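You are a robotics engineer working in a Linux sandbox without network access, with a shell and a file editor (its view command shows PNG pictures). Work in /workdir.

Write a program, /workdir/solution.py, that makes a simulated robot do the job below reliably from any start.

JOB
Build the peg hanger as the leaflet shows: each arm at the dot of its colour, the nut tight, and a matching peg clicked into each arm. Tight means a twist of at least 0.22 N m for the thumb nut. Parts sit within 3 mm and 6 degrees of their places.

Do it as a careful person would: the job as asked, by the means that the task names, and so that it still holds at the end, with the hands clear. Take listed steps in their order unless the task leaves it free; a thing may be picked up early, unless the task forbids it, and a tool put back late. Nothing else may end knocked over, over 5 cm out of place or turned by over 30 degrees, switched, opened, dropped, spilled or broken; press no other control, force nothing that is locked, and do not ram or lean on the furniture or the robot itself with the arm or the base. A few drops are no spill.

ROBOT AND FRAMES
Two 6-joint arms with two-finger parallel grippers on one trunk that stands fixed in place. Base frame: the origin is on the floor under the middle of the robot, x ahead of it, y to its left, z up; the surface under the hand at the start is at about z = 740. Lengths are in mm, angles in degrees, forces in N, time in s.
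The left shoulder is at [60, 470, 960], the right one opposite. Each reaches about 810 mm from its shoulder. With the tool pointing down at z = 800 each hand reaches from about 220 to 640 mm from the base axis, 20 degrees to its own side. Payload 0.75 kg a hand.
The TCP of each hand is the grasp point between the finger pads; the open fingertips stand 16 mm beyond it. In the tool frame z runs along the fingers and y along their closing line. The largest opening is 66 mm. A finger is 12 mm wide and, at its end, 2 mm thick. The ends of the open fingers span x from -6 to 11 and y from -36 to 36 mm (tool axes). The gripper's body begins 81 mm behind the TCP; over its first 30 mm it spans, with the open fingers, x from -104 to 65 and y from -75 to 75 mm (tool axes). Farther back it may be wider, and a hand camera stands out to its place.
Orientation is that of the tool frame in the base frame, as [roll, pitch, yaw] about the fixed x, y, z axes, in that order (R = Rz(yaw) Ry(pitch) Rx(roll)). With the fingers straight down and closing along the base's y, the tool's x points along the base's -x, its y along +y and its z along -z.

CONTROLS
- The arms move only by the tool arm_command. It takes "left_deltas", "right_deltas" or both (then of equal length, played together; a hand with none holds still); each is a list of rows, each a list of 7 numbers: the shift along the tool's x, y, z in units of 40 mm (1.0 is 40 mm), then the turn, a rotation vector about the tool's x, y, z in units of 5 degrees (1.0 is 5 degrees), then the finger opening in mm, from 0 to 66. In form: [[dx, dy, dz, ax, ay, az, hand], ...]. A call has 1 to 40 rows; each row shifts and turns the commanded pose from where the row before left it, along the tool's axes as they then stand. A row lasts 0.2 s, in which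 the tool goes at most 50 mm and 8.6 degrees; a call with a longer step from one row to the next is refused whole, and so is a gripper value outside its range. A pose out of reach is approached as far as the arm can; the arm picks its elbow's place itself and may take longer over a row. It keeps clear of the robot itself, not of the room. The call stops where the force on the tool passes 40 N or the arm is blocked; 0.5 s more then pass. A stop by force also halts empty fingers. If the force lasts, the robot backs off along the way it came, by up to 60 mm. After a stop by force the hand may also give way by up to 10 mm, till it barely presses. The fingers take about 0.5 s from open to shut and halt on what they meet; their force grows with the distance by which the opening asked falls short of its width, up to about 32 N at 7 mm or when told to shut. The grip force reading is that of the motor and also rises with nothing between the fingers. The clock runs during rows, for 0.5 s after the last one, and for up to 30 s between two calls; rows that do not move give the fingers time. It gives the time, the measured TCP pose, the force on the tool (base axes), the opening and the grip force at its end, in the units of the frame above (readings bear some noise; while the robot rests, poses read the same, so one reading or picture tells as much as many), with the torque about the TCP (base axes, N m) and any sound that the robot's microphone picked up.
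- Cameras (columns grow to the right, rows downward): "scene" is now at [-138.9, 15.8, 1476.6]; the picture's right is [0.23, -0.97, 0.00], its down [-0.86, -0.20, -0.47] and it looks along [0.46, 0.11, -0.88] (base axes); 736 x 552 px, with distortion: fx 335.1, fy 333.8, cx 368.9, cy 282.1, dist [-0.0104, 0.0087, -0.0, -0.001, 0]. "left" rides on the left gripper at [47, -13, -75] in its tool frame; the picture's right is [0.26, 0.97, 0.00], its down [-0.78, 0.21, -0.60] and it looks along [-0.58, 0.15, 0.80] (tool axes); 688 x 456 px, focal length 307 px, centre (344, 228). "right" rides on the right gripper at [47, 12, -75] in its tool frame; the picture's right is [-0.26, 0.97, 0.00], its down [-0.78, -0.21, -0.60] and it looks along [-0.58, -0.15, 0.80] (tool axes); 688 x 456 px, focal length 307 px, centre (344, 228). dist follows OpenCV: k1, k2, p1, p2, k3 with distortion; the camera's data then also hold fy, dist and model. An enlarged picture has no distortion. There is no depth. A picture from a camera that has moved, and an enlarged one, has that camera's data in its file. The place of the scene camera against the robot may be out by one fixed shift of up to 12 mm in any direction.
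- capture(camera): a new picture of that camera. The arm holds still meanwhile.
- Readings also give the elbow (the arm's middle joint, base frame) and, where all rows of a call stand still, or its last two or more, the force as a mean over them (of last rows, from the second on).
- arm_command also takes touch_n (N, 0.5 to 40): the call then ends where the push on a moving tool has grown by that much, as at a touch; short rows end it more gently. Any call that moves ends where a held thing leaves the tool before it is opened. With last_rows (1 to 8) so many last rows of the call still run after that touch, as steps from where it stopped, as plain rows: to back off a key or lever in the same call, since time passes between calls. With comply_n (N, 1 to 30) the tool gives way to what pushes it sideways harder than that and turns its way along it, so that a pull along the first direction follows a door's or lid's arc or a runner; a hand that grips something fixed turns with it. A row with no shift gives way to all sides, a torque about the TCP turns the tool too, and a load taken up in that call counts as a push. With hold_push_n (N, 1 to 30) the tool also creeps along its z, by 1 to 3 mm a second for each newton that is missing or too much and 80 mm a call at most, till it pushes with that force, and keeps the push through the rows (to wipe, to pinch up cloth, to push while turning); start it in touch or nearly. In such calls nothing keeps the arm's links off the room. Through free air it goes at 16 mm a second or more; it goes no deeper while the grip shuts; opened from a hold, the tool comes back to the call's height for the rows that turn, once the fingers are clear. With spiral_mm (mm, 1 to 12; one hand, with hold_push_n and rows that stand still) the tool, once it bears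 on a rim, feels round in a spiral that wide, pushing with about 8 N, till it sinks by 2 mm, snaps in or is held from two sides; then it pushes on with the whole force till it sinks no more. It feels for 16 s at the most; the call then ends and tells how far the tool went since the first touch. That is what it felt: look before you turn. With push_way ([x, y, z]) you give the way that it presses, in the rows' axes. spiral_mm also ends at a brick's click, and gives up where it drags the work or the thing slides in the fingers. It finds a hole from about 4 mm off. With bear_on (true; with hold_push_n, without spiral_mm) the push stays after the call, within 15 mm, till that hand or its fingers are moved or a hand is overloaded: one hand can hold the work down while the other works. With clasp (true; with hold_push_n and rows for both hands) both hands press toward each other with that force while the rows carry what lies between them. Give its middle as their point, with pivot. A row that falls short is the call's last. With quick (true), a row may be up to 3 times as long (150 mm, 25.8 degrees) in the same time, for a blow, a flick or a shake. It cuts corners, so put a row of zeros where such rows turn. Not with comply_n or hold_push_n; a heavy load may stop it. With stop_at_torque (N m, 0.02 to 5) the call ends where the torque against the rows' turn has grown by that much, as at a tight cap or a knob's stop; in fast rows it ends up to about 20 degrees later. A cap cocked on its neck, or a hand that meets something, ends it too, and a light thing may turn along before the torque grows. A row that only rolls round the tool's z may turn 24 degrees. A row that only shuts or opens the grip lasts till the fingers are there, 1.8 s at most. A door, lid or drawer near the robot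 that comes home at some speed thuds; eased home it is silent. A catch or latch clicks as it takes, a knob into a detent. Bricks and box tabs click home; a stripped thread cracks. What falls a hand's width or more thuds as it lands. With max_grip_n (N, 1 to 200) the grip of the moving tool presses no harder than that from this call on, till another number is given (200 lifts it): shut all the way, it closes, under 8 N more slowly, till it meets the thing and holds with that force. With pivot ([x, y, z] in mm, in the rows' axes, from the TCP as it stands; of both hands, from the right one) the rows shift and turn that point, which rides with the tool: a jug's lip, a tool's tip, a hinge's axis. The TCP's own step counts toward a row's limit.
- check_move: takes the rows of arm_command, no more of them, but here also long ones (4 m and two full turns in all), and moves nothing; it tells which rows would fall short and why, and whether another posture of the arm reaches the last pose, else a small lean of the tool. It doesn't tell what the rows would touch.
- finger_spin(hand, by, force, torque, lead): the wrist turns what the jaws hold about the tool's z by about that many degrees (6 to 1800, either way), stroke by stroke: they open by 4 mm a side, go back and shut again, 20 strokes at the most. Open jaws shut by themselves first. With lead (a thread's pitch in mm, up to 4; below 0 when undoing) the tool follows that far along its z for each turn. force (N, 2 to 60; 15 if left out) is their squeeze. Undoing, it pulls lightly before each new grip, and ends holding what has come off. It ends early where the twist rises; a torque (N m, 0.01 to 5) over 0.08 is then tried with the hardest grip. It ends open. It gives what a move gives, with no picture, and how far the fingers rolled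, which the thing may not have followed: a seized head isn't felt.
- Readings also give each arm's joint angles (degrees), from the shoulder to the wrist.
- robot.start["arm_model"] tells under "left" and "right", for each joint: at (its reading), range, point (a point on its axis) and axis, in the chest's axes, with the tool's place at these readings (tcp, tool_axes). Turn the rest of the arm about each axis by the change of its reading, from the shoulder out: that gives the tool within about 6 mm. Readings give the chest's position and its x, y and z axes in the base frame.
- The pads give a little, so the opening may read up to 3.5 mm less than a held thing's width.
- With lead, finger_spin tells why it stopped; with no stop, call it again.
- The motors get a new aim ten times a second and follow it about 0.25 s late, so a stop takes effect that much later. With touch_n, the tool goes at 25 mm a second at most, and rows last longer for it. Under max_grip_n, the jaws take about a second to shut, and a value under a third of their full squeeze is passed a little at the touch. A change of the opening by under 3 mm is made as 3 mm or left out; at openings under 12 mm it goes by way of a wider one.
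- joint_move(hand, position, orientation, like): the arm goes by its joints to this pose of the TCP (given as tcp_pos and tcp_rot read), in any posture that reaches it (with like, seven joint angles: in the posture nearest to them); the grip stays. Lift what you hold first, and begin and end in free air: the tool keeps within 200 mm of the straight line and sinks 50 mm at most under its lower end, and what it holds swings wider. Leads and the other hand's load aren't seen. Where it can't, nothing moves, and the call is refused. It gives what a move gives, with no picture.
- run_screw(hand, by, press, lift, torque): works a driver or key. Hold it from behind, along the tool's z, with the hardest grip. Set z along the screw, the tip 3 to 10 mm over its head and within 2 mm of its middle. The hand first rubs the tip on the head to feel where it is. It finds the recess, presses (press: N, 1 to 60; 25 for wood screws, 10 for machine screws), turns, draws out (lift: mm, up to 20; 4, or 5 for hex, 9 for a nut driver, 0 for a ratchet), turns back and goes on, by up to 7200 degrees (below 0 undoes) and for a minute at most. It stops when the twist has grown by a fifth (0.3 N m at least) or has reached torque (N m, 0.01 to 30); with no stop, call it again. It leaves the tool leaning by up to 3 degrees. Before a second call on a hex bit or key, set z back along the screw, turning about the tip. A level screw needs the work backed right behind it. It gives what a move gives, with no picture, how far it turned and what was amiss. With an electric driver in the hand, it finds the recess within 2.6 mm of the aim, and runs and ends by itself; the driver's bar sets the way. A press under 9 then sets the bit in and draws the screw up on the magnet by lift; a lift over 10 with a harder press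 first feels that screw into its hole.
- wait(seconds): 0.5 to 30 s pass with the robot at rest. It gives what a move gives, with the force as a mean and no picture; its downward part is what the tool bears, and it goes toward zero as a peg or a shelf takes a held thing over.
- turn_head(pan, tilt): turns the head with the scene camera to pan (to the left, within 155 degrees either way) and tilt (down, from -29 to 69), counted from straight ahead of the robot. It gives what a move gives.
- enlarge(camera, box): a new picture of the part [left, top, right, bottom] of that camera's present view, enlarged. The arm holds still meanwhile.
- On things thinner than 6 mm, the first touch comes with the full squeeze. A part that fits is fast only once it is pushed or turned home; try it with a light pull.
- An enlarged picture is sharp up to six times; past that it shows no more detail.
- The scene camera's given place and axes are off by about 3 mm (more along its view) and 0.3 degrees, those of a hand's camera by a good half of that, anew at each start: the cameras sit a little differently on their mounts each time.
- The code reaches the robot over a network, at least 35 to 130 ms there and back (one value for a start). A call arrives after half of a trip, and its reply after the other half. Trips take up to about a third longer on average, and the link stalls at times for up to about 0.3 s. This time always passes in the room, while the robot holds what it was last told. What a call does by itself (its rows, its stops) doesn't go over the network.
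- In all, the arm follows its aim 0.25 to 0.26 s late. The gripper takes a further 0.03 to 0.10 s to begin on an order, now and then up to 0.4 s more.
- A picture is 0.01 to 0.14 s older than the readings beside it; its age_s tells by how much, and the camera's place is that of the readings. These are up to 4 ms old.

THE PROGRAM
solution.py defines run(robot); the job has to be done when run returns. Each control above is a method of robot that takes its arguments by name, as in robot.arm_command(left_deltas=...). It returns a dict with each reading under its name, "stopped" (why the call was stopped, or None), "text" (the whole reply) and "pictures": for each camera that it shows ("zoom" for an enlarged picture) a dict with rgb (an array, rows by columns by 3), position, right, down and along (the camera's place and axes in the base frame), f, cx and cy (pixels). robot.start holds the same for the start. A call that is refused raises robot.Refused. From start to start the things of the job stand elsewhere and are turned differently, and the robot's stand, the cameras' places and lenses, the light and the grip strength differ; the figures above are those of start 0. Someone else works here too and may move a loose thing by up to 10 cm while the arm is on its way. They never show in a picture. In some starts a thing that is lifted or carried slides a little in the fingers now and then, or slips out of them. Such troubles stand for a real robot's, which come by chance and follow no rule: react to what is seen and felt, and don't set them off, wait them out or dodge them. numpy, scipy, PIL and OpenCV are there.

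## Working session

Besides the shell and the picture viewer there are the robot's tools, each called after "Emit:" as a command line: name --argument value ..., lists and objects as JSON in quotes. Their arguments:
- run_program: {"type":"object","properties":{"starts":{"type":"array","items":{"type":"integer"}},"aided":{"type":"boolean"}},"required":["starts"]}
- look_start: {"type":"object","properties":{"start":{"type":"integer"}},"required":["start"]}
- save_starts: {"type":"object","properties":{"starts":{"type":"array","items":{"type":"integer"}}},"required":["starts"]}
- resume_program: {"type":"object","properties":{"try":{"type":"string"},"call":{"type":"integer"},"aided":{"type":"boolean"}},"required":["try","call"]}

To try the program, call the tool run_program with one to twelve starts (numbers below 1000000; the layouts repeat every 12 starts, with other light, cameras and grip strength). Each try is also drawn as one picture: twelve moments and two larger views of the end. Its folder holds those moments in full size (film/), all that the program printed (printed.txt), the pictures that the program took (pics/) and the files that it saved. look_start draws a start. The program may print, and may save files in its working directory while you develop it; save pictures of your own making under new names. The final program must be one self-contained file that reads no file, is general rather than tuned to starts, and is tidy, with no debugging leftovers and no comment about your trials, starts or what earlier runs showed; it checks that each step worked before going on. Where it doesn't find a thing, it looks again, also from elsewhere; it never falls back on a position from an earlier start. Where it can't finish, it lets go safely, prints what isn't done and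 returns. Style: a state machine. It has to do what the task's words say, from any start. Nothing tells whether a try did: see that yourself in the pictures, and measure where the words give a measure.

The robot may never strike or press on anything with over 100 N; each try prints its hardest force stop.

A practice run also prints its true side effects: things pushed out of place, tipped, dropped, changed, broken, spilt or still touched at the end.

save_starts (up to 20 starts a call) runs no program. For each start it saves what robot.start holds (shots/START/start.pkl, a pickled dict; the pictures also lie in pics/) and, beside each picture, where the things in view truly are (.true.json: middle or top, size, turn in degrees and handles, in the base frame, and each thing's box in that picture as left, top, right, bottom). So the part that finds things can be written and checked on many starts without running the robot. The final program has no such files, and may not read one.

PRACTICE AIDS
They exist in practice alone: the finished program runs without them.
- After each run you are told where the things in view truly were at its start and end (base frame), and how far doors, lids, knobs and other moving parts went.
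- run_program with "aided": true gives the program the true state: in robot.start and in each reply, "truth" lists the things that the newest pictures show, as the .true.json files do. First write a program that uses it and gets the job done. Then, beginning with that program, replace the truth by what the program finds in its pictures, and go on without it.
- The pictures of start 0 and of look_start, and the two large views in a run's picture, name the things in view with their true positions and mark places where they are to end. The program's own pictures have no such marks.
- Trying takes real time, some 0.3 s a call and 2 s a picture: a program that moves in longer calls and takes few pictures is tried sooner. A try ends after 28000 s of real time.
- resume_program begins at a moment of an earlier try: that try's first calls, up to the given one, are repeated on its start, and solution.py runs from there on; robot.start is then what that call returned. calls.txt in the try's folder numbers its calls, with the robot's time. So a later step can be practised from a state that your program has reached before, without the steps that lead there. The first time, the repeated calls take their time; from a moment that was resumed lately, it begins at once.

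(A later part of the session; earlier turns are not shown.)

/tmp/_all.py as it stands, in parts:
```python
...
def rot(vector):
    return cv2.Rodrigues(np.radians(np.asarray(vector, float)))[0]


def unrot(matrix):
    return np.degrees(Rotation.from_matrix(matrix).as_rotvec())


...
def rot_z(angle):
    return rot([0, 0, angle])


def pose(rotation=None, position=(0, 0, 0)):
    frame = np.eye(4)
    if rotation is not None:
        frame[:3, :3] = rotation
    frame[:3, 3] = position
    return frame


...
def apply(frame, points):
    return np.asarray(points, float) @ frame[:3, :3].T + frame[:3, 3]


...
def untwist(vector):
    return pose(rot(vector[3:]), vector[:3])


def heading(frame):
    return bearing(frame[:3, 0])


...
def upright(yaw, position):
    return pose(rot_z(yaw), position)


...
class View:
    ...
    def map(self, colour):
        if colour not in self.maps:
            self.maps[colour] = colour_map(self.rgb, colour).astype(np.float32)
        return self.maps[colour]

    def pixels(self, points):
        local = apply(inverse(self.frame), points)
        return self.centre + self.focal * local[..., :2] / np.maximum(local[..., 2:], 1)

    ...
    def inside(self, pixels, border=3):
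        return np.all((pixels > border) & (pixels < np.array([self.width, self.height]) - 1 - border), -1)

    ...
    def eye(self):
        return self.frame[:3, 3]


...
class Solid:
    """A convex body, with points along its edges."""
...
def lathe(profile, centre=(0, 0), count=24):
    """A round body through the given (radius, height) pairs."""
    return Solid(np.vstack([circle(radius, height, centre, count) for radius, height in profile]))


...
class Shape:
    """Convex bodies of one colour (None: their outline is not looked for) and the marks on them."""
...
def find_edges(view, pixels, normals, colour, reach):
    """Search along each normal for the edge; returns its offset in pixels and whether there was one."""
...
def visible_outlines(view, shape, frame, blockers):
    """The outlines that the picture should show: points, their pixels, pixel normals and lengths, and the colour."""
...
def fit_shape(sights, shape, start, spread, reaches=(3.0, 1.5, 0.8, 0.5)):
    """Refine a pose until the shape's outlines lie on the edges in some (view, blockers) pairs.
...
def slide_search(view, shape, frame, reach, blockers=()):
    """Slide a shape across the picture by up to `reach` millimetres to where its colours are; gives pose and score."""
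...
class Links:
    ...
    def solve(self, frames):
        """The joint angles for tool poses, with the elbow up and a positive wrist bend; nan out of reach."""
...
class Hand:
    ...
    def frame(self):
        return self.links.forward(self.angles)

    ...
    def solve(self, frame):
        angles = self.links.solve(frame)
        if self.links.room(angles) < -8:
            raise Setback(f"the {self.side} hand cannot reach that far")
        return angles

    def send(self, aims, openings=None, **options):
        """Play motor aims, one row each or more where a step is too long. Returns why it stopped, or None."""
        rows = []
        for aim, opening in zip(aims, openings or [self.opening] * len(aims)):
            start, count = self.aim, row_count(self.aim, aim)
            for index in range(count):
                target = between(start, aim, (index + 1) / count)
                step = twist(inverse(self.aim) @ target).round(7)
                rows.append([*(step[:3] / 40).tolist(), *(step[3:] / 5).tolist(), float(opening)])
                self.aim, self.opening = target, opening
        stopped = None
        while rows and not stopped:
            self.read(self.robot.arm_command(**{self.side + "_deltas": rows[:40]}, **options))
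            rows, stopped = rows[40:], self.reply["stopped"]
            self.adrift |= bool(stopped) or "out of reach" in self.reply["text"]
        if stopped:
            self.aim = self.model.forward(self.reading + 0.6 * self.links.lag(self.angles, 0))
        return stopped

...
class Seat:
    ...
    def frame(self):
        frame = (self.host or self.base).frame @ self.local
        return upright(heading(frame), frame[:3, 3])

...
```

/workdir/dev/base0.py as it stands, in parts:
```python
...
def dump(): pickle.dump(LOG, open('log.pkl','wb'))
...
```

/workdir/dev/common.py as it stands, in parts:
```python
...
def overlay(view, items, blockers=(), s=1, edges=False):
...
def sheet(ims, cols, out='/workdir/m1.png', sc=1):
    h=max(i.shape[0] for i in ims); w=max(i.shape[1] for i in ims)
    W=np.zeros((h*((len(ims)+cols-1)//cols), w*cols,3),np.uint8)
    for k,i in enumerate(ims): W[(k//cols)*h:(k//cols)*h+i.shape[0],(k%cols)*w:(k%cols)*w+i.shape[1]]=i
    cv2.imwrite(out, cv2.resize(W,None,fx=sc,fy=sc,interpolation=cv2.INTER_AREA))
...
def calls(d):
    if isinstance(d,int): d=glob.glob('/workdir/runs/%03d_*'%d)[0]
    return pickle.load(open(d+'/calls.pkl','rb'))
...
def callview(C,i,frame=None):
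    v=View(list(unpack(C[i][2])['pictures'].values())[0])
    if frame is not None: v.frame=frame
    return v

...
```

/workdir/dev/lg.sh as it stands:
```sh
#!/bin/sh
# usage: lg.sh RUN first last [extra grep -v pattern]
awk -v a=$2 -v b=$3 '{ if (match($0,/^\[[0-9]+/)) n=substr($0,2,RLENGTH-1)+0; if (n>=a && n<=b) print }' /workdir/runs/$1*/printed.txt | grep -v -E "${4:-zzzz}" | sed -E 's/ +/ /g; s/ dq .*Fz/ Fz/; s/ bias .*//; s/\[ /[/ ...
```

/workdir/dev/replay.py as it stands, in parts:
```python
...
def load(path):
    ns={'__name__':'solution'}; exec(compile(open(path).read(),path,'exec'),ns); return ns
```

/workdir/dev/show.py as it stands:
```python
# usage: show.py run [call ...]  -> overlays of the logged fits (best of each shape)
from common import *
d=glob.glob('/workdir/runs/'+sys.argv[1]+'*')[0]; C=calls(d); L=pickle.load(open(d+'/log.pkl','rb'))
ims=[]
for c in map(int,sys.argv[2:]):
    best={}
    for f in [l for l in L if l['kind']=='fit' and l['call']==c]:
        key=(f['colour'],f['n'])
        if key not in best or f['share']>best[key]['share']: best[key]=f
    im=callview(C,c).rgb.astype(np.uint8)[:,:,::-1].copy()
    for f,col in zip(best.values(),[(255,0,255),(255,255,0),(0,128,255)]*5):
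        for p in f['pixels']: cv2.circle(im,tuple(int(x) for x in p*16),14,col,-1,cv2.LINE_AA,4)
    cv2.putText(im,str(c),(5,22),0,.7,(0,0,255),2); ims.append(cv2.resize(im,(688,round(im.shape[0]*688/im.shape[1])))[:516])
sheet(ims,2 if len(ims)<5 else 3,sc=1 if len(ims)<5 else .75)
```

```bash
cd /workdir/dev; cat > v23.py <<'E'
from common import *
d=glob.glob('/workdir/runs/020_start0')[0]; C=calls(d); L=pickle.load(open(d+'/log.pkl','rb'))
F=[l for l in L if l['kind']=='fit' and l['n']==132]
for f in F: print(f['call'],f['colour'],round(f['share'],2),'prior',apply(f['prior'],(0,0,25)),'fit',apply(f['frame'],(0,0,25)),'cam',f['cam'][:3,3],round(heading(f['prior'])))
ims=[callview(C,c).rgb.astype(np.uint8)[:,:,::-1] for c in (312,322,335,389)]
sheet(ims,2)
E
python3 v23.py
```

```text
312 green 0.77 prior [ 640.93 -181.21  785.  ] fit [ 635.85 -181.36  790.06] cam [ 533.72 -189.47  890.27] 98
322 green 0.9 prior [572.41 -95.45 785.  ] fit [ 572.48 -103.83  791.45] cam [ 575.79 -209.91  883.01] 98
335 red 0.94 prior [ 586.64 -188.79  785.  ] fit [ 579.63 -188.97  792.75] cam [ 491.77 -194.19  901.89] 98
341 red 0.13 prior [524.93 -64.42 885.88] fit [524.28 -64.53 886.77] cam [-119.89   -0.64 1496.69] 90
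342 red 0.13 prior [524.93 -64.42 885.88] fit [524.28 -64.53 886.77] cam [ 339.6  465.3 1025.5] 90
341 red 0.41 prior [530.74 -64.4  884.28] fit [531.18 -64.28 882.86] cam [-119.89   -0.64 1496.69] 90
342 red 0.41 prior [530.74 -64.4  884.28] fit [531.18 -64.28 882.86] cam [ 339.6  465.3 1025.5] 90
341 red 0.69 prior [529.38 -64.44 878.06] fit [530.87 -64.43 877.82] cam [-119.89   -0.64 1496.69] 90
342 red 0.69 prior [529.38 -64.44 878.06] fit [530.87 -64.43 877.82] cam [ 339.6  465.3 1025.5] 90
341 red 0.68 prior [529.73 -64.43 877.95] fit [530.9  -64.45 877.82] cam [-119.89   -0.64 1496.69] 90
342 red 0.68 prior [529.73 -64.43 877.95] fit [530.9  -64.45 877.82] cam [ 339.6  465.3 1025.5] 90
345 red 0.71 prior [524.25 -63.52 876.57] fit [524.65 -63.59 877.13] cam [-119.89   -0.64 1496.69] 89
346 red 0.71 prior [524.25 -63.52 876.57] fit [524.65 -63.59 877.13] cam [ 339.83  465.3  1025.63] 89
353 red 0.87 prior [531.57 -60.96 863.85] fit [531.71 -61.31 866.71] cam [-120.09   -0.74 1496.59] 89
354 red 0.87 prior [531.57 -60.96 863.85] fit [531.71 -61.31 866.71] cam [ 339.49  463.91 1026.44] 89
357 red 0.88 prior [528.42 -63.73 867.67] fit [528.16 -63.67 866.67] cam [-119.89   -0.64 1496.69] 87
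358 red 0.88 prior [528.42 -63.73 867.67] fit [528.16 -63.67 866.67] cam [ 339.81  464.92 1025.95] 87
361 red 0.63 prior [532.1  -61.97 877.01] fit [531.5  -61.41 876.19] cam [-119.89   -0.64 1496.59] 96
362 red 0.63 prior [532.1  -61.97 877.01] fit [531.5  -61.41 876.19] cam [ 339.42  464.74 1025.86] 96
369 red 0.73 prior [544.22 -62.52 865.46] fit [541.81 -61.31 867.34] cam [-120.09   -0.54 1496.59] 100
370 red 0.73 prior [544.22 -62.52 865.46] fit [541.81 -61.31 867.34] cam [ 339.28  465.12 1026.26] 100
383 red 0.62 prior [532.16 -61.3  862.23] fit [530.96 -61.94 864.17] cam [-119.89   -0.64 1496.69] 87
384 red 0.62 prior [532.16 -61.3  862.23] fit [530.96 -61.94 864.17] cam [ 339.23  465.61 1026.27] 87
385 red 0.62 prior [532.16 -61.3  862.23] fit [530.96 -61.94 864.17] cam [ 339.82 -466.07 1023.78] 87
383 red 0.0 prior [ 529.09 -100.47  766.01] fit [ 529.09 -100.47  766.01] cam [-119.89   -0.64 1496.69] 87
384 red 0.0 prior [ 529.09 -100.47  766.01] fit [ 529.09 -100.47  766.01] cam [ 339.23  465.61 1026.27] 87
385 red 0.0 prior [ 529.09 -100.47  766.01] fit [ 529.09 -100.47  766.01] cam [ 339.82 -466.07 1023.78] 87
383 red 0.59 prior [532.16 -61.3  867.23] fit [530.73 -62.24 865.87] cam [-119.89   -0.64 1496.69] 87
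384 red 0.59 prior [532.16 -61.3  867.23] fit [530.73 -62.24 865.87] cam [ 339.23  465.61 1026.27] 87
385 red 0.59 prior [532.16 -61.3  867.23] fit [530.73 -62.24 865.87] cam [ 339.82 -466.07 1023.78] 87
383 red 0.39 prior [532.16 -61.3  871.23] fit [530.63 -62.74 871.07] cam [-119.89   -0.64 1496.69] 87
384 red 0.39 prior [532.16 -61.3  871.23] fit [530.63 -62.74 871.07] cam [ 339.23  465.61 1026.27] 87
385 red 0.39 prior [532.16 -61.3  871.23] fit [530.63 -62.74 871.07] cam [ 339.82 -466.07 1023.78] 87
389 green 0.58 prior [ 640.78 -181.93  785.  ] fit [ 637.85 -181.69  788.04] cam [ 545.29 -186.98  909.13] 98
402 green 0.78 prior [ 636.19 -181.31  788.04] fit [ 635.47 -181.3   789.  ] cam [ 521.69 -174.    879.5 ] 90
413 green 0.67 prior [ 636.85 -182.13  789.  ] fit [ 637.48 -182.53  788.74] cam [ 531.97 -180.53  900.39] 95
424 red 0.48 prior [532.5  -62.26 864.17] fit [520.31 -62.64 871.77] cam [426.36 -63.94 964.11] 94
429 red 0.41 prior [532.36 -62.9  864.17] fit [535.49 -64.1  862.93] cam [419.11 -62.35 951.  ] 94
```

View /workdir/m1.png

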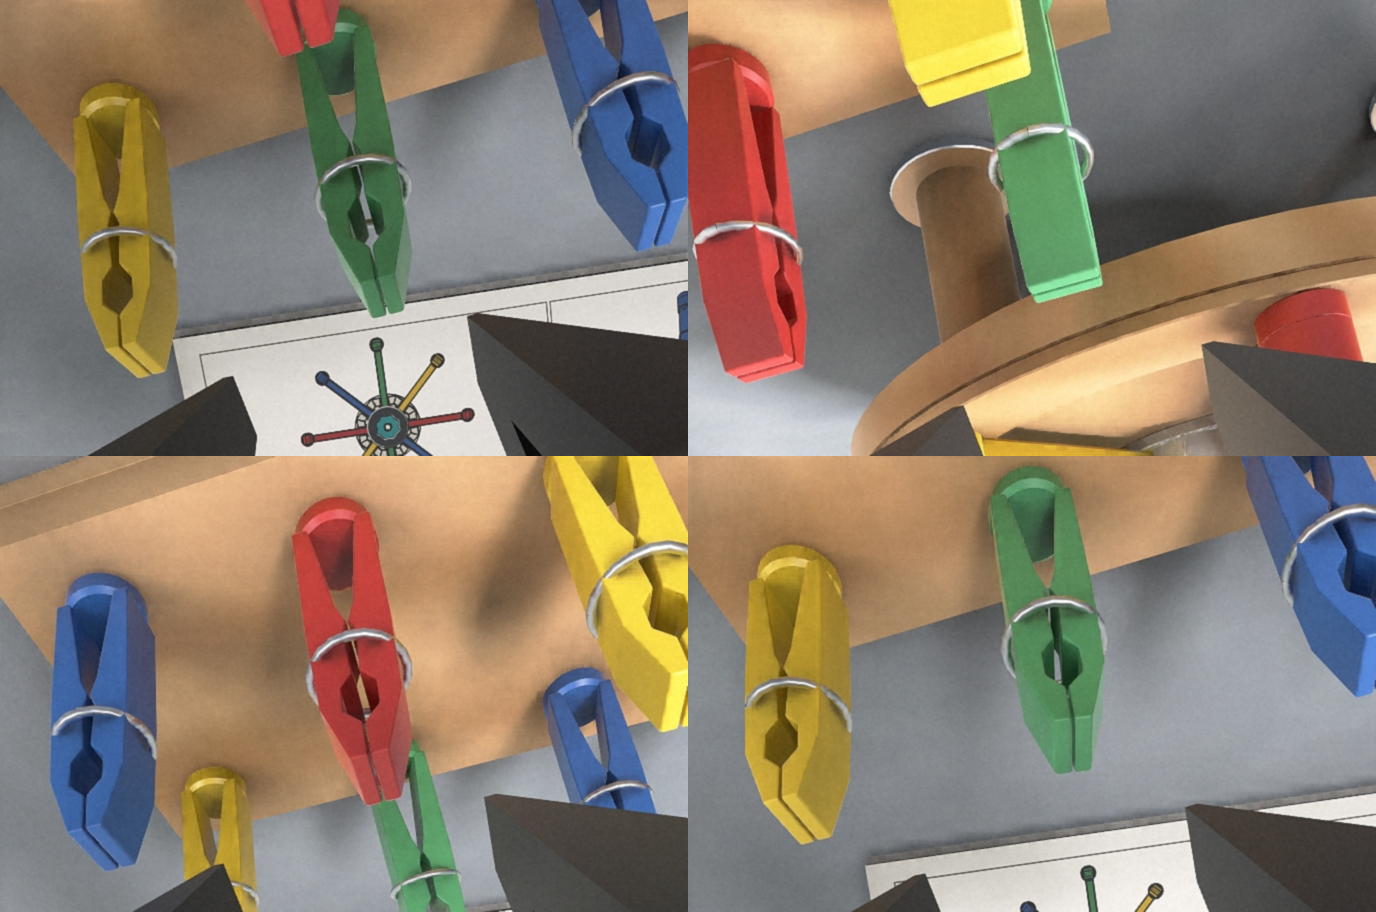

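```bash
cd /workdir; python3 - <<'E'
import json,glob
f=sorted(glob.glob('shots/12/pics/*.true.json'))
print(f)
for g in f[:3]:
    T=json.load(open(g))
    for t in (T if isinstance(T,list) else T.get('things',T)):
        s=json.dumps(t)
        if 'peg' in s or 'rack' in s or 'nut' in s: print(s[:330])
    print()
E
```

```text
[]
```

```bash
cd /workdir; find shots/12 | head; python3 - <<'E'
import json,glob
f=sorted(glob.glob('shots/12/**/*scene*.true.json',recursive=True))
for g in f[:1]:
    T=json.load(open(g))
    print(json.dumps(T)[:3800])
E
```

```text
find: ‘shots/12’: No such file or directory
```

```bash
cd /workdir; ls shots | tr '\n' ' '; find . -name "*.true.json" | head -5; python3 - <<'E'
import json,glob
f=sorted(glob.glob('**/*scene*.true.json',recursive=True))
for g in f[:1]:
    T=json.load(open(g))
    print(g, json.dumps(T)[:4200])
E
```

```text
0 1 10 11 2 3 4 5 6 7 8 9 ./shots/3/pics/000_scene.true.json
./shots/3/pics/000_right.true.json
./shots/3/pics/000_left.true.json
./shots/8/pics/000_scene.true.json
./shots/8/pics/000_right.true.json
shots/0/pics/000_scene.true.json {"time_s": 0.0, "things": [{"name": "hanger arm", "centre": [618.0, 296.0, 749.0], "size": [101.0, 19.0, 18.0], "yaw": 5.0, "tilt": 0, "foot_top_z": [740.0, 758.0], "box": [328, 148, 340, 176]}, {"name": "hanger arm", "centre": [444.0, 181.0, 749.0], "size": [101.0, 19.0, 18.0], "yaw": 179.0, "tilt": 0, "foot_top_z": [740.0, 758.0], "box": [350, 197, 365, 229]}, {"name": "hanger arm", "centre": [438.0, 443.0, 749.0], "size": [101.0, 19.0, 18.0], "yaw": 150.0, "tilt": 0, "foot_top_z": [740.0, 758.0], "box": [252, 186, 284, 211]}, {"name": "hanger arm", "centre": [603.0, 351.0, 749.0], "size": [101.0, 19.0, 18.0], "yaw": -8.0, "tilt": 0, "foot_top_z": [740.0, 758.0], "box":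 [306, 150, 325, 176]}, {"name": "hanger arm", "centre": [482.0, 236.0, 749.0], "size": [101.0, 19.0, 18.0], "yaw": 18.0, "tilt": 0, "foot_top_z": [740.0, 758.0], "box": [338, 183, 346, 215]}, {"name": "hanger arm", "centre": [600.0, 480.0, 749.0], "size": [101.0, 19.0, 18.0], "yaw": 94.0, "tilt": 0, "foot_top_z": [740.0, 758.0], "box": [258, 151, 293, 162]}, {"name": "hanger arm", "centre": [655.0, 192.0, 749.0], "size": [101.0, 19.0, 18.0], "yaw": -72.0, "tilt": 0, "foot_top_z": [740.0, 758.0], "box": [354, 154, 383, 164]}, {"name": "hanger arm", "centre": [460.0, 314.0, 749.0], "size": [101.0, 19.0, 18.0], "yaw": -4.0, "tilt": 0, "foot_top_z": [740.0, 758.0], "box": [304, 184, 322, 216]}, {"name": "clamping disc", "centre": [316.0, -251.0, 744.0], "size": [59.0, 59.0, 9.0], "yaw": -135.0, "tilt": 0, "foot_top_z": [740.0, 749.0], "box": [502, 271, 529, 294]}, {"name": "swivel peg", "centre": [579.0, -193.0, 785.0], "size": [16.0, 16.0, 69.0], "yaw": -82.0, "tilt": 0, "foot_top_z": [751.0, 820.0], "box": [496, 179, 507, 198]}, {"name": "swivel peg", "centre": [641.0, -233.0, 785.0], "size": [16.0, 16.0, 69.0], "yaw": -82.0, "tilt": 0, "foot_top_z": [751.0, 820.0], "box": [510, 165, 524, 185]}, {"name": "swivel peg", "centre": [566.0, -98.0, 785.0], "size": [16.0, 16.0, 69.0], "yaw": -82.0, "tilt": 0, "foot_top_z": [751.0, 820.0], "box": [461, 176, 471, 196]}, {"name": "swivel peg", "centre": [628.0, -138.0, 785.0], "size": [16.0, 16.0, 69.0], "yaw": -82.0, "tilt": 0, "foot_top_z": [751.0, 820.0], "box": [477, 162, 487, 182]}, {"name": "swivel peg", "centre": [622.0, -90.0, 785.0], "size": [16.0, 16.0, 69.0], "yaw": -82.0, "tilt": 0, "foot_top_z": [751.0, 820.0], "box": [460, 161, 470, 181]}, {"name": "swivel peg", "centre": [573.0, -145.0, 785.0], "size": [16.0, 16.0, 69.0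], "yaw": -82.0, "tilt": 0, "foot_top_z": [751.0, 820.0], "box": [478, 177, 489, 197]}, {"name": "swivel peg", "centre": [635.0, -186.0, 785.0], "size": [16.0, 16.0, 69.0], "yaw": -82.0, "tilt": 0, "foot_top_z": [751.0, 820.0], "box": [494, 163, 505, 183]}]}
```

```bash
cd /workdir/dev; cat > cal_peg3.py <<'E'
from common import *
d=glob.glob('/workdir/runs/020_start0')[0]; C=calls(d); L=pickle.load(open(d+'/log.pkl','rb'))
F=[l for l in L if l['kind']=='fit' and l['n']==132 and l['call'] in (312,322,335,389,402,413)]
def mk(colour):
  def make(p):
    H=p['H']
    return Shape([Solid([(sx*(half-bx), sy*(p['t']-by), z-(bz if z==H else 0))
                     for half,z in ((p['w0'],p['z0']),(p['w1'],p['z1']),(p['w2'],H)) for sx in (1,-1) for sy in (1,-1)
                     for bx,by,bz in ((0.4,0,0.4),(0,0.4,0.4),(0.4,0.4,0))]),
              lathe([(p['r'],0),(p['r'],p['h']),(p['r']-.8,p['h']+.8)],count=20)],colour)
  return make
p=dict(H=60,t=5.3,w0=7.08,z0=3.1,w1=6.26,z1=47.5,w2=2.87,r=7.6,h=2.8)
T=dict(red=[(579,-193),(622,-90)],yellow=[(641,-233),(573,-145)],green=[(635,-186),(566,-98)],blue=[(628,-138),(586,-241)])
obs=[]
for f in F:
    v=callview(C,f['call'],f['cam'])
    items={(c,x,y):(mk(c)(p),upright(-82,(x+6.5,y+4,760))) for c in T for x,y in T[c]}
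    for k,(sh,fr) in items.items():
        if not v.inside(v.pixels(apply(fr,[(0,0,0),(0,0,55)])),0).all(): continue
        if f['call']>340 and k[1]==579: continue
        bl=[it for kk,it in items.items() if kk!=k]
        s=slide_search(v,sh,fr,8,bl)[0]
        ft=fit_shape([(v,bl)],sh,s,(6,6,6,3,3,5))
        print(f['call'],k,round(ft.share,2),ft.count,apply(ft.frame,(0,0,25))-(k[1],k[2],785),unrot(ft.frame[:3,:3]@rot_z(82)))
        if ft.share>.7: obs.append([v,ft.frame,bl,k,f['call']])
pickle.dump((obs,p),open('/tmp/pegobs.pkl','wb'))
E
python3 cal_peg3.py
```

```text
312 ('yellow', 641, -233) 0.94 108 [-3.58  8.16  9.44] [-2.72 -7.79  1.4 ]
312 ('green', 635, -186) 0.67 72 [2.72 4.75 3.43] [ 0.22 -2.28  6.44]
322 ('red', 622, -90) 0.89 77 [ 1.29 -5.63  7.73] [ 7.5  -3.17  3.64]
335 ('red', 579, -193) 0.94 109 [-0.58  3.99  9.12] [ 0.34 -4.78  0.84]
335 ('yellow', 573, -145) 0.9 55 [-2.56 -1.22 11.5 ] [ 3.34 -5.66 -1.36]
335 ('blue', 628, -138) 0.52 56 [-1.4   1.45  8.06] [ 0.54 -1.48 -8.4 ]
335 ('blue', 586, -241) 0.78 85 [-2.28  8.54 10.05] [-2.64 -5.8   1.51]
389 ('yellow', 641, -233) 0.95 108 [-4.59  8.21 12.01] [-2.64 -6.23  0.78]
389 ('green', 635, -186) 0.71 80 [-1.38  4.37  8.29] [  0.75  -3.7  -13.51]
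402 ('yellow', 641, -233) 0.91 105 [-6.8   9.85  9.31] [ -4.33 -10.17  -0.15]
413 ('yellow', 641, -233) 0.92 106 [-5.77  8.94 11.07] [-3.12 -7.5  -0.06]
413 ('green', 635, -186) 0.65 75 [4.48 3.4  1.6 ] [ 0.02 -0.13  0.23]
413 ('blue', 628, -138) 0.76 61 [-2.36  0.68  8.57] [ 2.45 -5.   -4.71]
```

```bash
cd /workdir/dev; cat > cal_peg4.py <<'E'
from common import *
obs,p=pickle.load(open('/tmp/pegobs.pkl','rb'))
def make(p,colour):
    H=p['H']
    return Shape([Solid([(sx*(half-bx), sy*(p['t']-by), z-(bz if z==H else 0))
                     for half,z in ((p['w0'],p['z0']),(p['w1'],p['z1']),(p['w2'],H)) for sx in (1,-1) for sy in (1,-1)
                     for bx,by,bz in ((0.4,0,0.4),(0,0.4,0.4),(0.4,0.4,0))]),
              lathe([(p['r'],p['zb']),(p['r'],p['h']),(p['r']-.8,p['h']+.8)],count=20)],colour)
p['zb']=0
# edge points from the free fits
data=[]
for v,F,bl,k,call in obs:
    pts=[]
    for _,px,n,_l,c in visible_outlines(v,make(p,k[0]),F,bl):
        o,ok=find_edges(v,px,n,c,6); pts.append(np.c_[(px+n*o[:,None]),n*4][ok])
    data.append(np.vstack(pts))
keys=['H','t','w0','z0','w1','z1','w2','r','h','zb']
pegs=sorted({o[3] for o in obs}); cs=sorted({o[4] for o in obs})
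def unpackx(x):
    q=dict(zip(keys,x)); n=len(keys); P=x[n:n+5*len(pegs)].reshape(-1,5); Cc=x[n+5*len(pegs):].reshape(-1,6); return q,P,Cc
def placed(x,i):
    q,P,Cc=unpackx(x); v,F,bl,k,call=obs[i]; a=P[pegs.index(k)]
    v=copy.copy(v); v.frame=v.frame@untwist(Cc[cs.index(call)])
    return v,pose(rot([a[2],a[3],0])@rot_z(-82+a[4]),(k[1]+6.5+a[0],k[2]+4+a[1],760))
def res(x):
    q,P,Cc=unpackx(x); out=[]; sh=make(q,'red')
    for i in range(len(obs)):
        v,F=placed(x,i)
        M=np.vstack([np.c_[px,n*4] for _,px,n,_l,c in visible_outlines(v,sh,F,[])]+[np.zeros((1,4))])
        j=cKDTree(M).query(data[i])[1]
        out.append(((data[i][:,:2]-M[j,:2])*M[j,2:]/4).sum(1)*.5)
    return np.concatenate(out+[((P-np.r_[P[:,:2].mean(0),0,0,0])/[.4,.4,.7,.7,2]).ravel(),P[:,:2].mean(0)/3,(Cc/[1.5,1.5,1.5,.3,.3,.3]).ravel(),(x[:len(keys)]-[p[k] for k in keys])/5])
x=np.r_[[p[k] for k in keys],np.zeros(5*len(pegs)+6*len(cs))]
for it in range(9):
    r=res(x); J=np.column_stack([(res(x+e)-r)/.04 for e in np.eye(len(x))*.04])
    nd=sum(map(len,data)); w=1/(1+(r/max(6*.6**it,.6))**2); w[nd:]=1; w[np.abs(J).max(1)>40]=0
    A=J.T@(J*w[:,None]); x-=np.linalg.solve(A+np.eye(len(x))*.3,J.T@(w*r))
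    print(np.median(np.abs(r[:nd])).round(2)*2,{k:round(float(a),2) for k,a in zip(keys,x)})
print(np.sqrt(np.diag(np.linalg.inv(A)))[:len(keys)]); q,P,Cc=unpackx(x); print(P); print(Cc)
ims=[]
for c in cs[:4]:
    I=[i for i in range(len(obs)) if obs[i][4]==c]
    ims.append(overlay(placed(x,I[0])[0],[(make(q,obs[i][3][0]),placed(x,i)[1]) for i in I]))
sheet(ims,2)
E
time python3 cal_peg4.py
```

```text
3.9 {'H': 59.73, 't': 6.16, 'w0': 7.38, 'z0': 3.87, 'w1': 6.81, 'z1': 47.14, 'w2': 3.06, 'r': 7.67, 'h': 4.76, 'zb': 0.0}
0.54 {'H': 59.77, 't': 6.11, 'w0': 7.54, 'z0': 4.12, 'w1': 6.9, 'z1': 46.92, 'w2': 3.1, 'r': 7.83, 'h': 4.65, 'zb': -0.06}
0.46 {'H': 59.65, 't': 6.05, 'w0': 7.67, 'z0': 4.05, 'w1': 6.96, 'z1': 46.9, 'w2': 3.13, 'r': 7.92, 'h': 4.44, 'zb': -0.26}
0.42 {'H': 59.58, 't': 6.05, 'w0': 7.65, 'z0': 3.85, 'w1': 7.02, 'z1': 46.76, 'w2': 3.16, 'r': 7.95, 'h': 4.49, 'zb': -0.44}
0.4 {'H': 59.53, 't': 6.05, 'w0': 7.66, 'z0': 3.85, 'w1': 7.07, 'z1': 46.62, 'w2': 3.16, 'r': 7.98, 'h': 4.41, 'zb': -0.48}
0.4 {'H': 59.54, 't': 6.06, 'w0': 7.66, 'z0': 3.83, 'w1': 7.08, 'z1': 46.57, 'w2': 3.16, 'r': 7.99, 'h': 4.47, 'zb': -0.48}
0.38 {'H': 59.55, 't': 6.07, 'w0': 7.65, 'z0': 3.83, 'w1': 7.08, 'z1': 46.56, 'w2': 3.14, 'r': 8.01, 'h': 4.05, 'zb': -0.47}
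0.38 {'H': 59.7, 't': 6.08, 'w0': 7.65, 'z0': 4.03, 'w1': 7.09, 'z1': 46.66, 'w2': 3.14, 'r': 8.03, 'h': 4.19, 'zb': -0.25}
0.36 {'H': 59.75, 't': 6.09, 'w0': 7.64, 'z0': 4.07, 'w1': 7.09, 'z1': 46.69, 'w2': 3.14, 'r': 8.03, 'h': 3.86, 'zb': -0.21}
[0.34 0.06 0.05 0.45 0.06 0.44 0.07 0.06 1.95 0.44]
[[-0.24  1.03  0.01 -0.06 -0.2 ]
 [-0.21  0.85  0.02 -0.07 -0.33]
 [-0.53  1.32  0.53 -0.19 -8.04]
 [-0.05  0.76 -0.01  0.17 -0.32]
 [-0.27  0.86 -0.12  0.08 -0.54]
 [-0.4   0.71 -0.07 -0.06 -0.73]
 [-0.05  0.38 -0.01 -0.1  -0.58]]
[[-0.07 -0.24 -0.88  0.08 -0.04  0.01]
 [-0.34  0.02 -0.14 -0.01 -0.02 -0.04]
 [ 0.32 -0.3  -0.76  0.03 -0.05  0.01]
 [ 0.12 -0.01  0.83  0.04  0.12 -0.07]
 [ 0.1  -0.44  0.14  0.02  0.01 -0.04]
 [ 0.25  0.11  0.24  0.02  0.07 -0.02]]
real	0m12.793s
user	0m13.824s
sys	0m0.064s
```

View /workdir/m1.png

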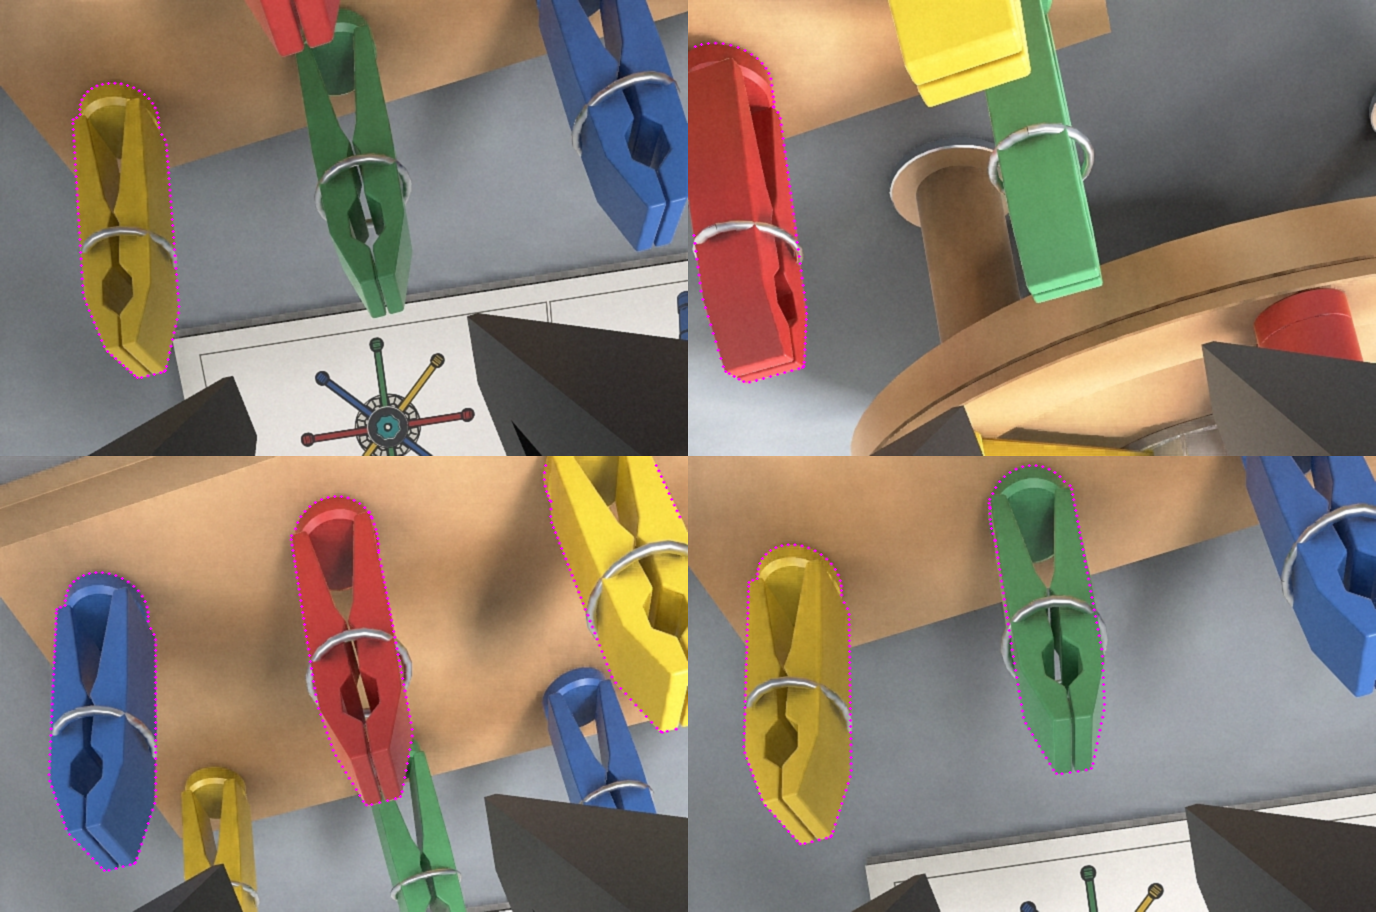

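```bash
cd /workdir; sh dev/lg.sh 020_start0 333 381 'fit s|fit l|fit r'; cd dev; python3 - <<'E'
from common import *
C=calls(glob.glob('/workdir/runs/020_start0')[0])
for i in range(371,381):
    if C[i][0]=='arm_command': print(i,C[i][2]['text'][:420].replace('\n',' | '), [k for k in C[i][2].keys() if not k.startswith(('left','right'))])
E
```

```text
[333 422s] == choose
[333 422s] == take red peg -90 R(0,22 az7 t29 b68) R(0,22 az0 t29 b48)
[334 426s] follow 13 [-1.16 -2.29 -2.01 -0.27 0.34 0.31]
[336 428s] follow 6 [-2.05 -1.06 -1.81 -0.26 0.7 -0.07]
[337 429s] nudge [0.82 0.83 0.81 0.16 -0.28 0.15] Fz 3.2
[338 430s] nudge [-0.4 -0.8 0.07 -0.13 -0.03 0.14] Fz 2.6
[339 431s] fingers 0 13.8 [-0.32 0.19 -0.51 0.19 0.17 0.03]
[339 431s] == insert
[340 434s] follow 13 [0.1 -0.9 -1.33 -0.28 0.23 0.21]
[342 434s] located tip [1.22 3.35 15.74] turn [1.77 -7.76 -179.77]
[343 436s] follow 4 [-1.49 -0.04 -3.62 -0.24 0.75 0.29]
[344 437s] nudge [-0.28 0.29 0.36 0.03 -0.11 0.06] Fz -1.6
[346 437s] located tip [-0.05 0.04 14.91] turn [-0.38 -0.58 179. ]
[347 439s] nudge [0.56 -0.4 0.39 0. -0.05 -0.13] Fz -2.0
[348 439s] nudge [0.56 -0.44 0.43 0.06 -0.06 -0.09] Fz -1.3
[349 440s] nudge [-0.99 0.07 -0.5 -0.07 0.35 0.39] Fz -3.7
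[350 441s] nudge! [0.65 0.95 3.89 0.76 -0.44 0.38] Fz -0.3
[351 442s] nudge! [0.94 1.03 5.76 1.36 -0.85 0.44] Fz -0.3
[352 460s] feel [7.5 3.11 -6.05 0.85 -2.01 -0.45] []
[354 460s] located tip [-3.19 0.06 5.21] turn [2.56 -17.44 166.9 ]
[356 463s] follow 3 [-3.28 -2.44 -16.68 -0.99 1.06 0.11]
[358 463s] located tip [-1.6 -0.19 4.74] turn [2.04 -11.1 169.31]
[359 466s] follow 9 [-3.84 2.32 -0.96 0.13 0.36 0.01]
[360 467s] nudge [-0.78 2.38 0.78 -0.08 -0.08 0.56] Fz 0.1
[362 467s] located tip [-3.36 -8.92 13.95] turn [0.16 -0.38 176. ]
[363 468s] nudge [-2.46 1.33 -0.78 0.28 -0.11 -0.38] Fz 0.6
[364 469s] nudge [-0.66 1.79 -1.2 0.19 -0.15 0.33] Fz -1.4
[365 470s] nudge [-1.71 1.23 -0.62 0.27 0.23 -0.23] Fz -2.9
[366 471s] nudge! [0.68 1.18 3.76 0.12 -0.09 0.21] Fz -0.1
[367 472s] nudge! [1.54 0.95 5.17 0.21 -0.15 -0.05] Fz 0.1
[368 489s] feel [2.37 -0.17 -3.94 0.17 -1.02 -0.23] []
[370 489s] located tip [0.06 0.44 5.74] turn [2.05 -16.84 -175.28]
[370 489s] == click
[371 491s] exert 4 0 None [1.23 0.48 -3.19 0.87 -0.29 -0.53] dq [-0.09 0.2 0.56 -1.14 -1.08 2.06] [6.7 12.2 13.4] [0.17 -0.04 -0.06] 
[372 492s] exert 9 0 None [-1.6 1.47 -0.82 1.68 0.34 -1.07] dq [-0.05 -0.28 0.75 0.02 -0.93 2.05] [2.3 3.7 19.1] [0.3 -0.33 0.28] 
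[373 493s] exert 14 0 None [-6.7 0.77 -3.58 2.15 1.72 -1.85] dq [-0.03 -0.47 1.06 1.86 -0.52 1.7 ] [4.4 6.9 22.2] [-0.06 -0.18 0. ] 
[374 495s] exert 19 0 stopped in row 2 (right hand): the held thing left the tool; the commanded pose is now the measured one [-26.32 -20.07 -60.9 -1.44 7.52 -4.3 ] dq [-
[375 496s] exert 24 0 None [-21.17 -22.19 -27.36 0.32 6.73 -6.69] dq [-0.64 0.43 2.03 7.62 2.67 0.12] [-16.2 -11.7 23.3] [1.44 0.3 0.71] 
[376 497s] exert 29 0 stopped in row 2 (right hand): the force on the tool passed its limit at 62 N (the readings are from after the stop); the commanded pose is now the 
[377 498s] exert 34 0 stopped in row 2 (right hand): the force on the tool passed its limit at 50 N (the readings are from after the stop); the commanded pose is now the 
[378 499s] exert 0 0 None [7.12 -7.09 1.45 -0.94 -0.59 0.36] dq [-0.77 -0.02 -0.1 -0.78 0.12 -0.88] [0.2 0.4 -2.1] [-0.05 0.04 -0.13] 
[378 499s] == let_go
[379 500s] fingers 25.5 22.2 [1.99 -8.31 -0.3 -1.17 0.3 -0.87]
[381 503s] follow 6 [-0.25 2.08 1.34 0.28 -0.15 0.46]
371 time_s: 490.9 | left_tcp_pos: [394.9, 396.4, 1017.6] | left_tcp_rot: [179.2, 52.9, 123.5] | left_ft_force: [0.9, -0.2, 0.3] | left_moment: [0.01, 0.0, 0.01] | left_grip_width: 66.0 | left_finger_force: 0.1 | left_joint angles: [-13.3, -15.0, 0.0, 130.1, 60.2, 58.9, -100.0] | left_elbow: [40.1, 465.0, 1264.9] | right_tcp_pos: [525.7, -76.6, 877.9] | right_tcp_rot: [-177.9, 41.1, -168.6] | right_ft_force: [6.7, 12.2, 13.4] | right_moment: [0. ['stopped', 'text', 'time_s', 'chest position', 'chest axes', 'head pan, tilt', 'heard', 'pictures']
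372 time_s: 491.9 | left_tcp_pos: [394.9, 396.4, 1017.6] | left_tcp_rot: [179.2, 52.9, 123.5] | left_ft_force: [-0.6, 0.2, 0.1] | left_moment: [0.01, -0.02, 0.01] | left_grip_width: 66.0 | left_finger_force: 0.1 | left_joint angles: [-13.3, -15.0, 0.0, 130.1, 60.2, 58.9, -100.0] | left_elbow: [40.1, 465.0, 1264.9] | right_tcp_pos: [523.3, -76.2, 876.0] | right_tcp_rot: [-179.1, 40.7, -169.9] | right_ft_force: [2.3, 3.7, 19.1] | right_moment: [0 ['stopped', 'text', 'time_s', 'chest position', 'chest axes', 'head pan, tilt', 'pictures']
373 time_s: 492.9 | left_tcp_pos: [394.9, 396.4, 1017.6] | left_tcp_rot: [179.2, 52.9, 123.5] | left_ft_force: [0.8, -0.4, 0.1] | left_moment: [0.03, -0.02, 0.02] | left_grip_width: 66.0 | left_finger_force: 0.1 | left_joint angles: [-13.3, -15.1, 0.0, 130.1, 60.2, 58.9, -100.0] | left_elbow: [40.1, 465.0, 1264.9] | right_tcp_pos: [519.1, -77.2, 871.5] | right_tcp_rot: [180.0, 39.4, -171.3] | right_ft_force: [4.4, 6.9, 22.2] | right_moment: [-0 ['stopped', 'text', 'time_s', 'chest position', 'chest axes', 'head pan, tilt', 'pictures']
374 time_s: 494.7 | left_tcp_pos: [394.9, 396.4, 1017.6] | left_tcp_rot: [179.2, 52.9, 123.5] | left_ft_force: [0.3, 0.7, 0.1] | left_moment: [0.0, -0.02, 0.03] | left_grip_width: 66.0 | left_finger_force: 0.1 | left_joint angles: [-13.3, -15.1, 0.0, 130.1, 60.2, 58.9, -100.0] | left_elbow: [40.1, 465.0, 1264.9] | right_tcp_pos: [504.1, -94.9, 811.4] | right_tcp_rot: [-176.8, 33.1, -171.6] | right_ft_force: [-4.8, -4.0, -0.6] | right_moment: [0 ['stopped', 'text', 'time_s', 'chest position', 'chest axes', 'head pan, tilt', 'stopped in row 2 (right hand)', 'pictures']
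375 time_s: 495.7 | left_tcp_pos: [394.9, 396.3, 1017.6] | left_tcp_rot: [179.2, 52.9, 123.4] | left_ft_force: [-0.6, 1.2, -0.3] | left_moment: [-0.01, 0.02, 0.02] | left_grip_width: 66.0 | left_finger_force: 0.0 | left_joint angles: [-13.3, -15.1, 0.0, 130.1, 60.2, 58.9, -100.0] | left_elbow: [40.1, 465.0, 1264.9] | right_tcp_pos: [509.0, -97.8, 783.3] | right_tcp_rot: [-178.5, 34.6, -175.0] | right_ft_force: [-16.2, -11.7, 23.3] | right_momen ['stopped', 'text', 'time_s', 'chest position', 'chest axes', 'head pan, tilt', 'pictures']
376 time_s: 496.7 | left_tcp_pos: [394.8, 396.4, 1017.7] | left_tcp_rot: [179.2, 52.9, 123.4] | left_ft_force: [0.3, 0.9, -0.1] | left_moment: [0.02, -0.02, 0.0] | left_grip_width: 66.0 | left_finger_force: 0.0 | left_joint angles: [-13.3, -15.1, 0.0, 130.1, 60.2, 58.9, -100.0] | left_elbow: [40.1, 465.0, 1264.9] | right_tcp_pos: [509.9, -97.9, 782.4] | right_tcp_rot: [179.9, 35.0, -177.4] | right_ft_force: [-1.9, -0.7, 4.4] | right_moment: [0. ['stopped', 'text', 'time_s', 'chest position', 'chest axes', 'head pan, tilt', 'stops so far', 'stopped in row 2 (right hand)', 'pictures']
377 time_s: 498.0 | left_tcp_pos: [394.8, 396.4, 1017.7] | left_tcp_rot: [179.2, 52.9, 123.4] | left_ft_force: [0.5, 0.0, -0.1] | left_moment: [-0.04, 0.0, 0.0] | left_grip_width: 66.0 | left_finger_force: 0.0 | left_joint angles: [-13.3, -15.1, 0.0, 130.1, 60.2, 58.9, -100.0] | left_elbow: [40.1, 465.0, 1264.9] | right_tcp_pos: [511.3, -97.9, 781.0] | right_tcp_rot: [178.5, 35.1, -179.0] | right_ft_force: [-4.2, -3.7, 4.5] | right_moment: [0.7 ['stopped', 'text', 'time_s', 'chest position', 'chest axes', 'head pan, tilt', 'stops so far', 'stopped in row 2 (right hand)', 'pictures']
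378 time_s: 499.0 | left_tcp_pos: [394.8, 396.4, 1017.7] | left_tcp_rot: [179.2, 52.9, 123.4] | left_ft_force: [0.0, -0.5, -0.2] | left_moment: [-0.01, 0.01, -0.04] | left_grip_width: 66.0 | left_finger_force: 0.0 | left_joint angles: [-13.3, -15.1, 0.0, 130.1, 60.2, 58.9, -100.0] | left_elbow: [40.1, 465.0, 1264.9] | right_tcp_pos: [517.9, -104.2, 782.6] | right_tcp_rot: [179.7, 35.6, -178.0] | right_ft_force: [0.2, 0.4, -2.1] | right_moment:  ['stopped', 'text', 'time_s', 'chest position', 'chest axes', 'head pan, tilt', 'stops so far', 'pictures']
379 time_s: 500.0 | left_tcp_pos: [394.8, 396.3, 1017.7] | left_tcp_rot: [179.2, 52.9, 123.4] | left_ft_force: [0.5, 0.4, 0.3] | left_mean force: [0.42, -0.24, -0.18] | left_moment: [-0.01, 0.0, 0.0] | left_grip_width: 66.0 | left_finger_force: 0.1 | left_joint angles: [-13.3, -15.1, 0.0, 130.1, 60.2, 58.9, -100.0] | left_elbow: [40.1, 465.0, 1264.9] | right_tcp_pos: [519.9, -112.2, 782.6] | right_tcp_rot: [-178.9, 35.3, -178.0] | right_ft_forc ['stopped', 'text', 'time_s', 'chest position', 'chest axes', 'head pan, tilt', 'stops so far', 'pictures']
380 time_s: 501.9 | left_tcp_pos: [394.8, 396.3, 1017.7] | left_tcp_rot: [179.2, 52.9, 123.4] | left_ft_force: [0.4, 0.2, -0.1] | left_moment: [-0.02, 0.02, 0.02] | left_grip_width: 66.0 | left_finger_force: 0.1 | left_joint angles: [-13.3, -15.1, 0.0, 130.1, 60.2, 58.9, -100.0] | left_elbow: [40.1, 465.0, 1264.9] | right_tcp_pos: [519.1, -111.2, 854.2] | right_tcp_rot: [-178.4, 35.3, -177.4] | right_ft_force: [-1.7, -2.5, -6.0] | right_moment: ['stopped', 'text', 'time_s', 'chest position', 'chest axes', 'head pan, tilt', 'stops so far', 'pictures']
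```

```bash
cd /workdir/dev; python3 - <<'E'
from common import *
import collections
for d in sorted(glob.glob('/workdir/runs/0[12]*')):
    if not os.path.exists(d+'/calls.pkl'): continue
    C=calls(d)
    h=[(i,c[2].get('heard')) for i,c in enumerate(C) if isinstance(c[2],dict) and c[2].get('heard')]
    if h: print(d[-12:],h)
C=calls(glob.glob('/workdir/runs/020_start0')[0])
for i in (352,368,376): print(C[i][2]['stopped'],C[i][2].get('stops so far'), [l for l in C[i][2]['text'].split('\n') if not l.startswith(('left','right','time','chest','head'))])
E
python3 show.py 020_start0 345 353 369 370
```

```text
s/020_start0 [(371, 'snap')]
None None ['the right tool went since the first touch: [3.5, 2.3, -4.8]']
None None ['the right tool went since the first touch: [-1.4, -0.6, -2.2]']
stopped in row 2 (right hand): the force on the tool passed its limit at 62 N (the readings are from after the stop); the commanded pose is now the measured one 1, the hardest at 62 N ['stops so far: 1, the hardest at 62 N', 'stopped in row 2 (right hand): the force on the tool passed its limit at 62 N (the readings are from after the stop); the commanded pose is now the measured one']
```

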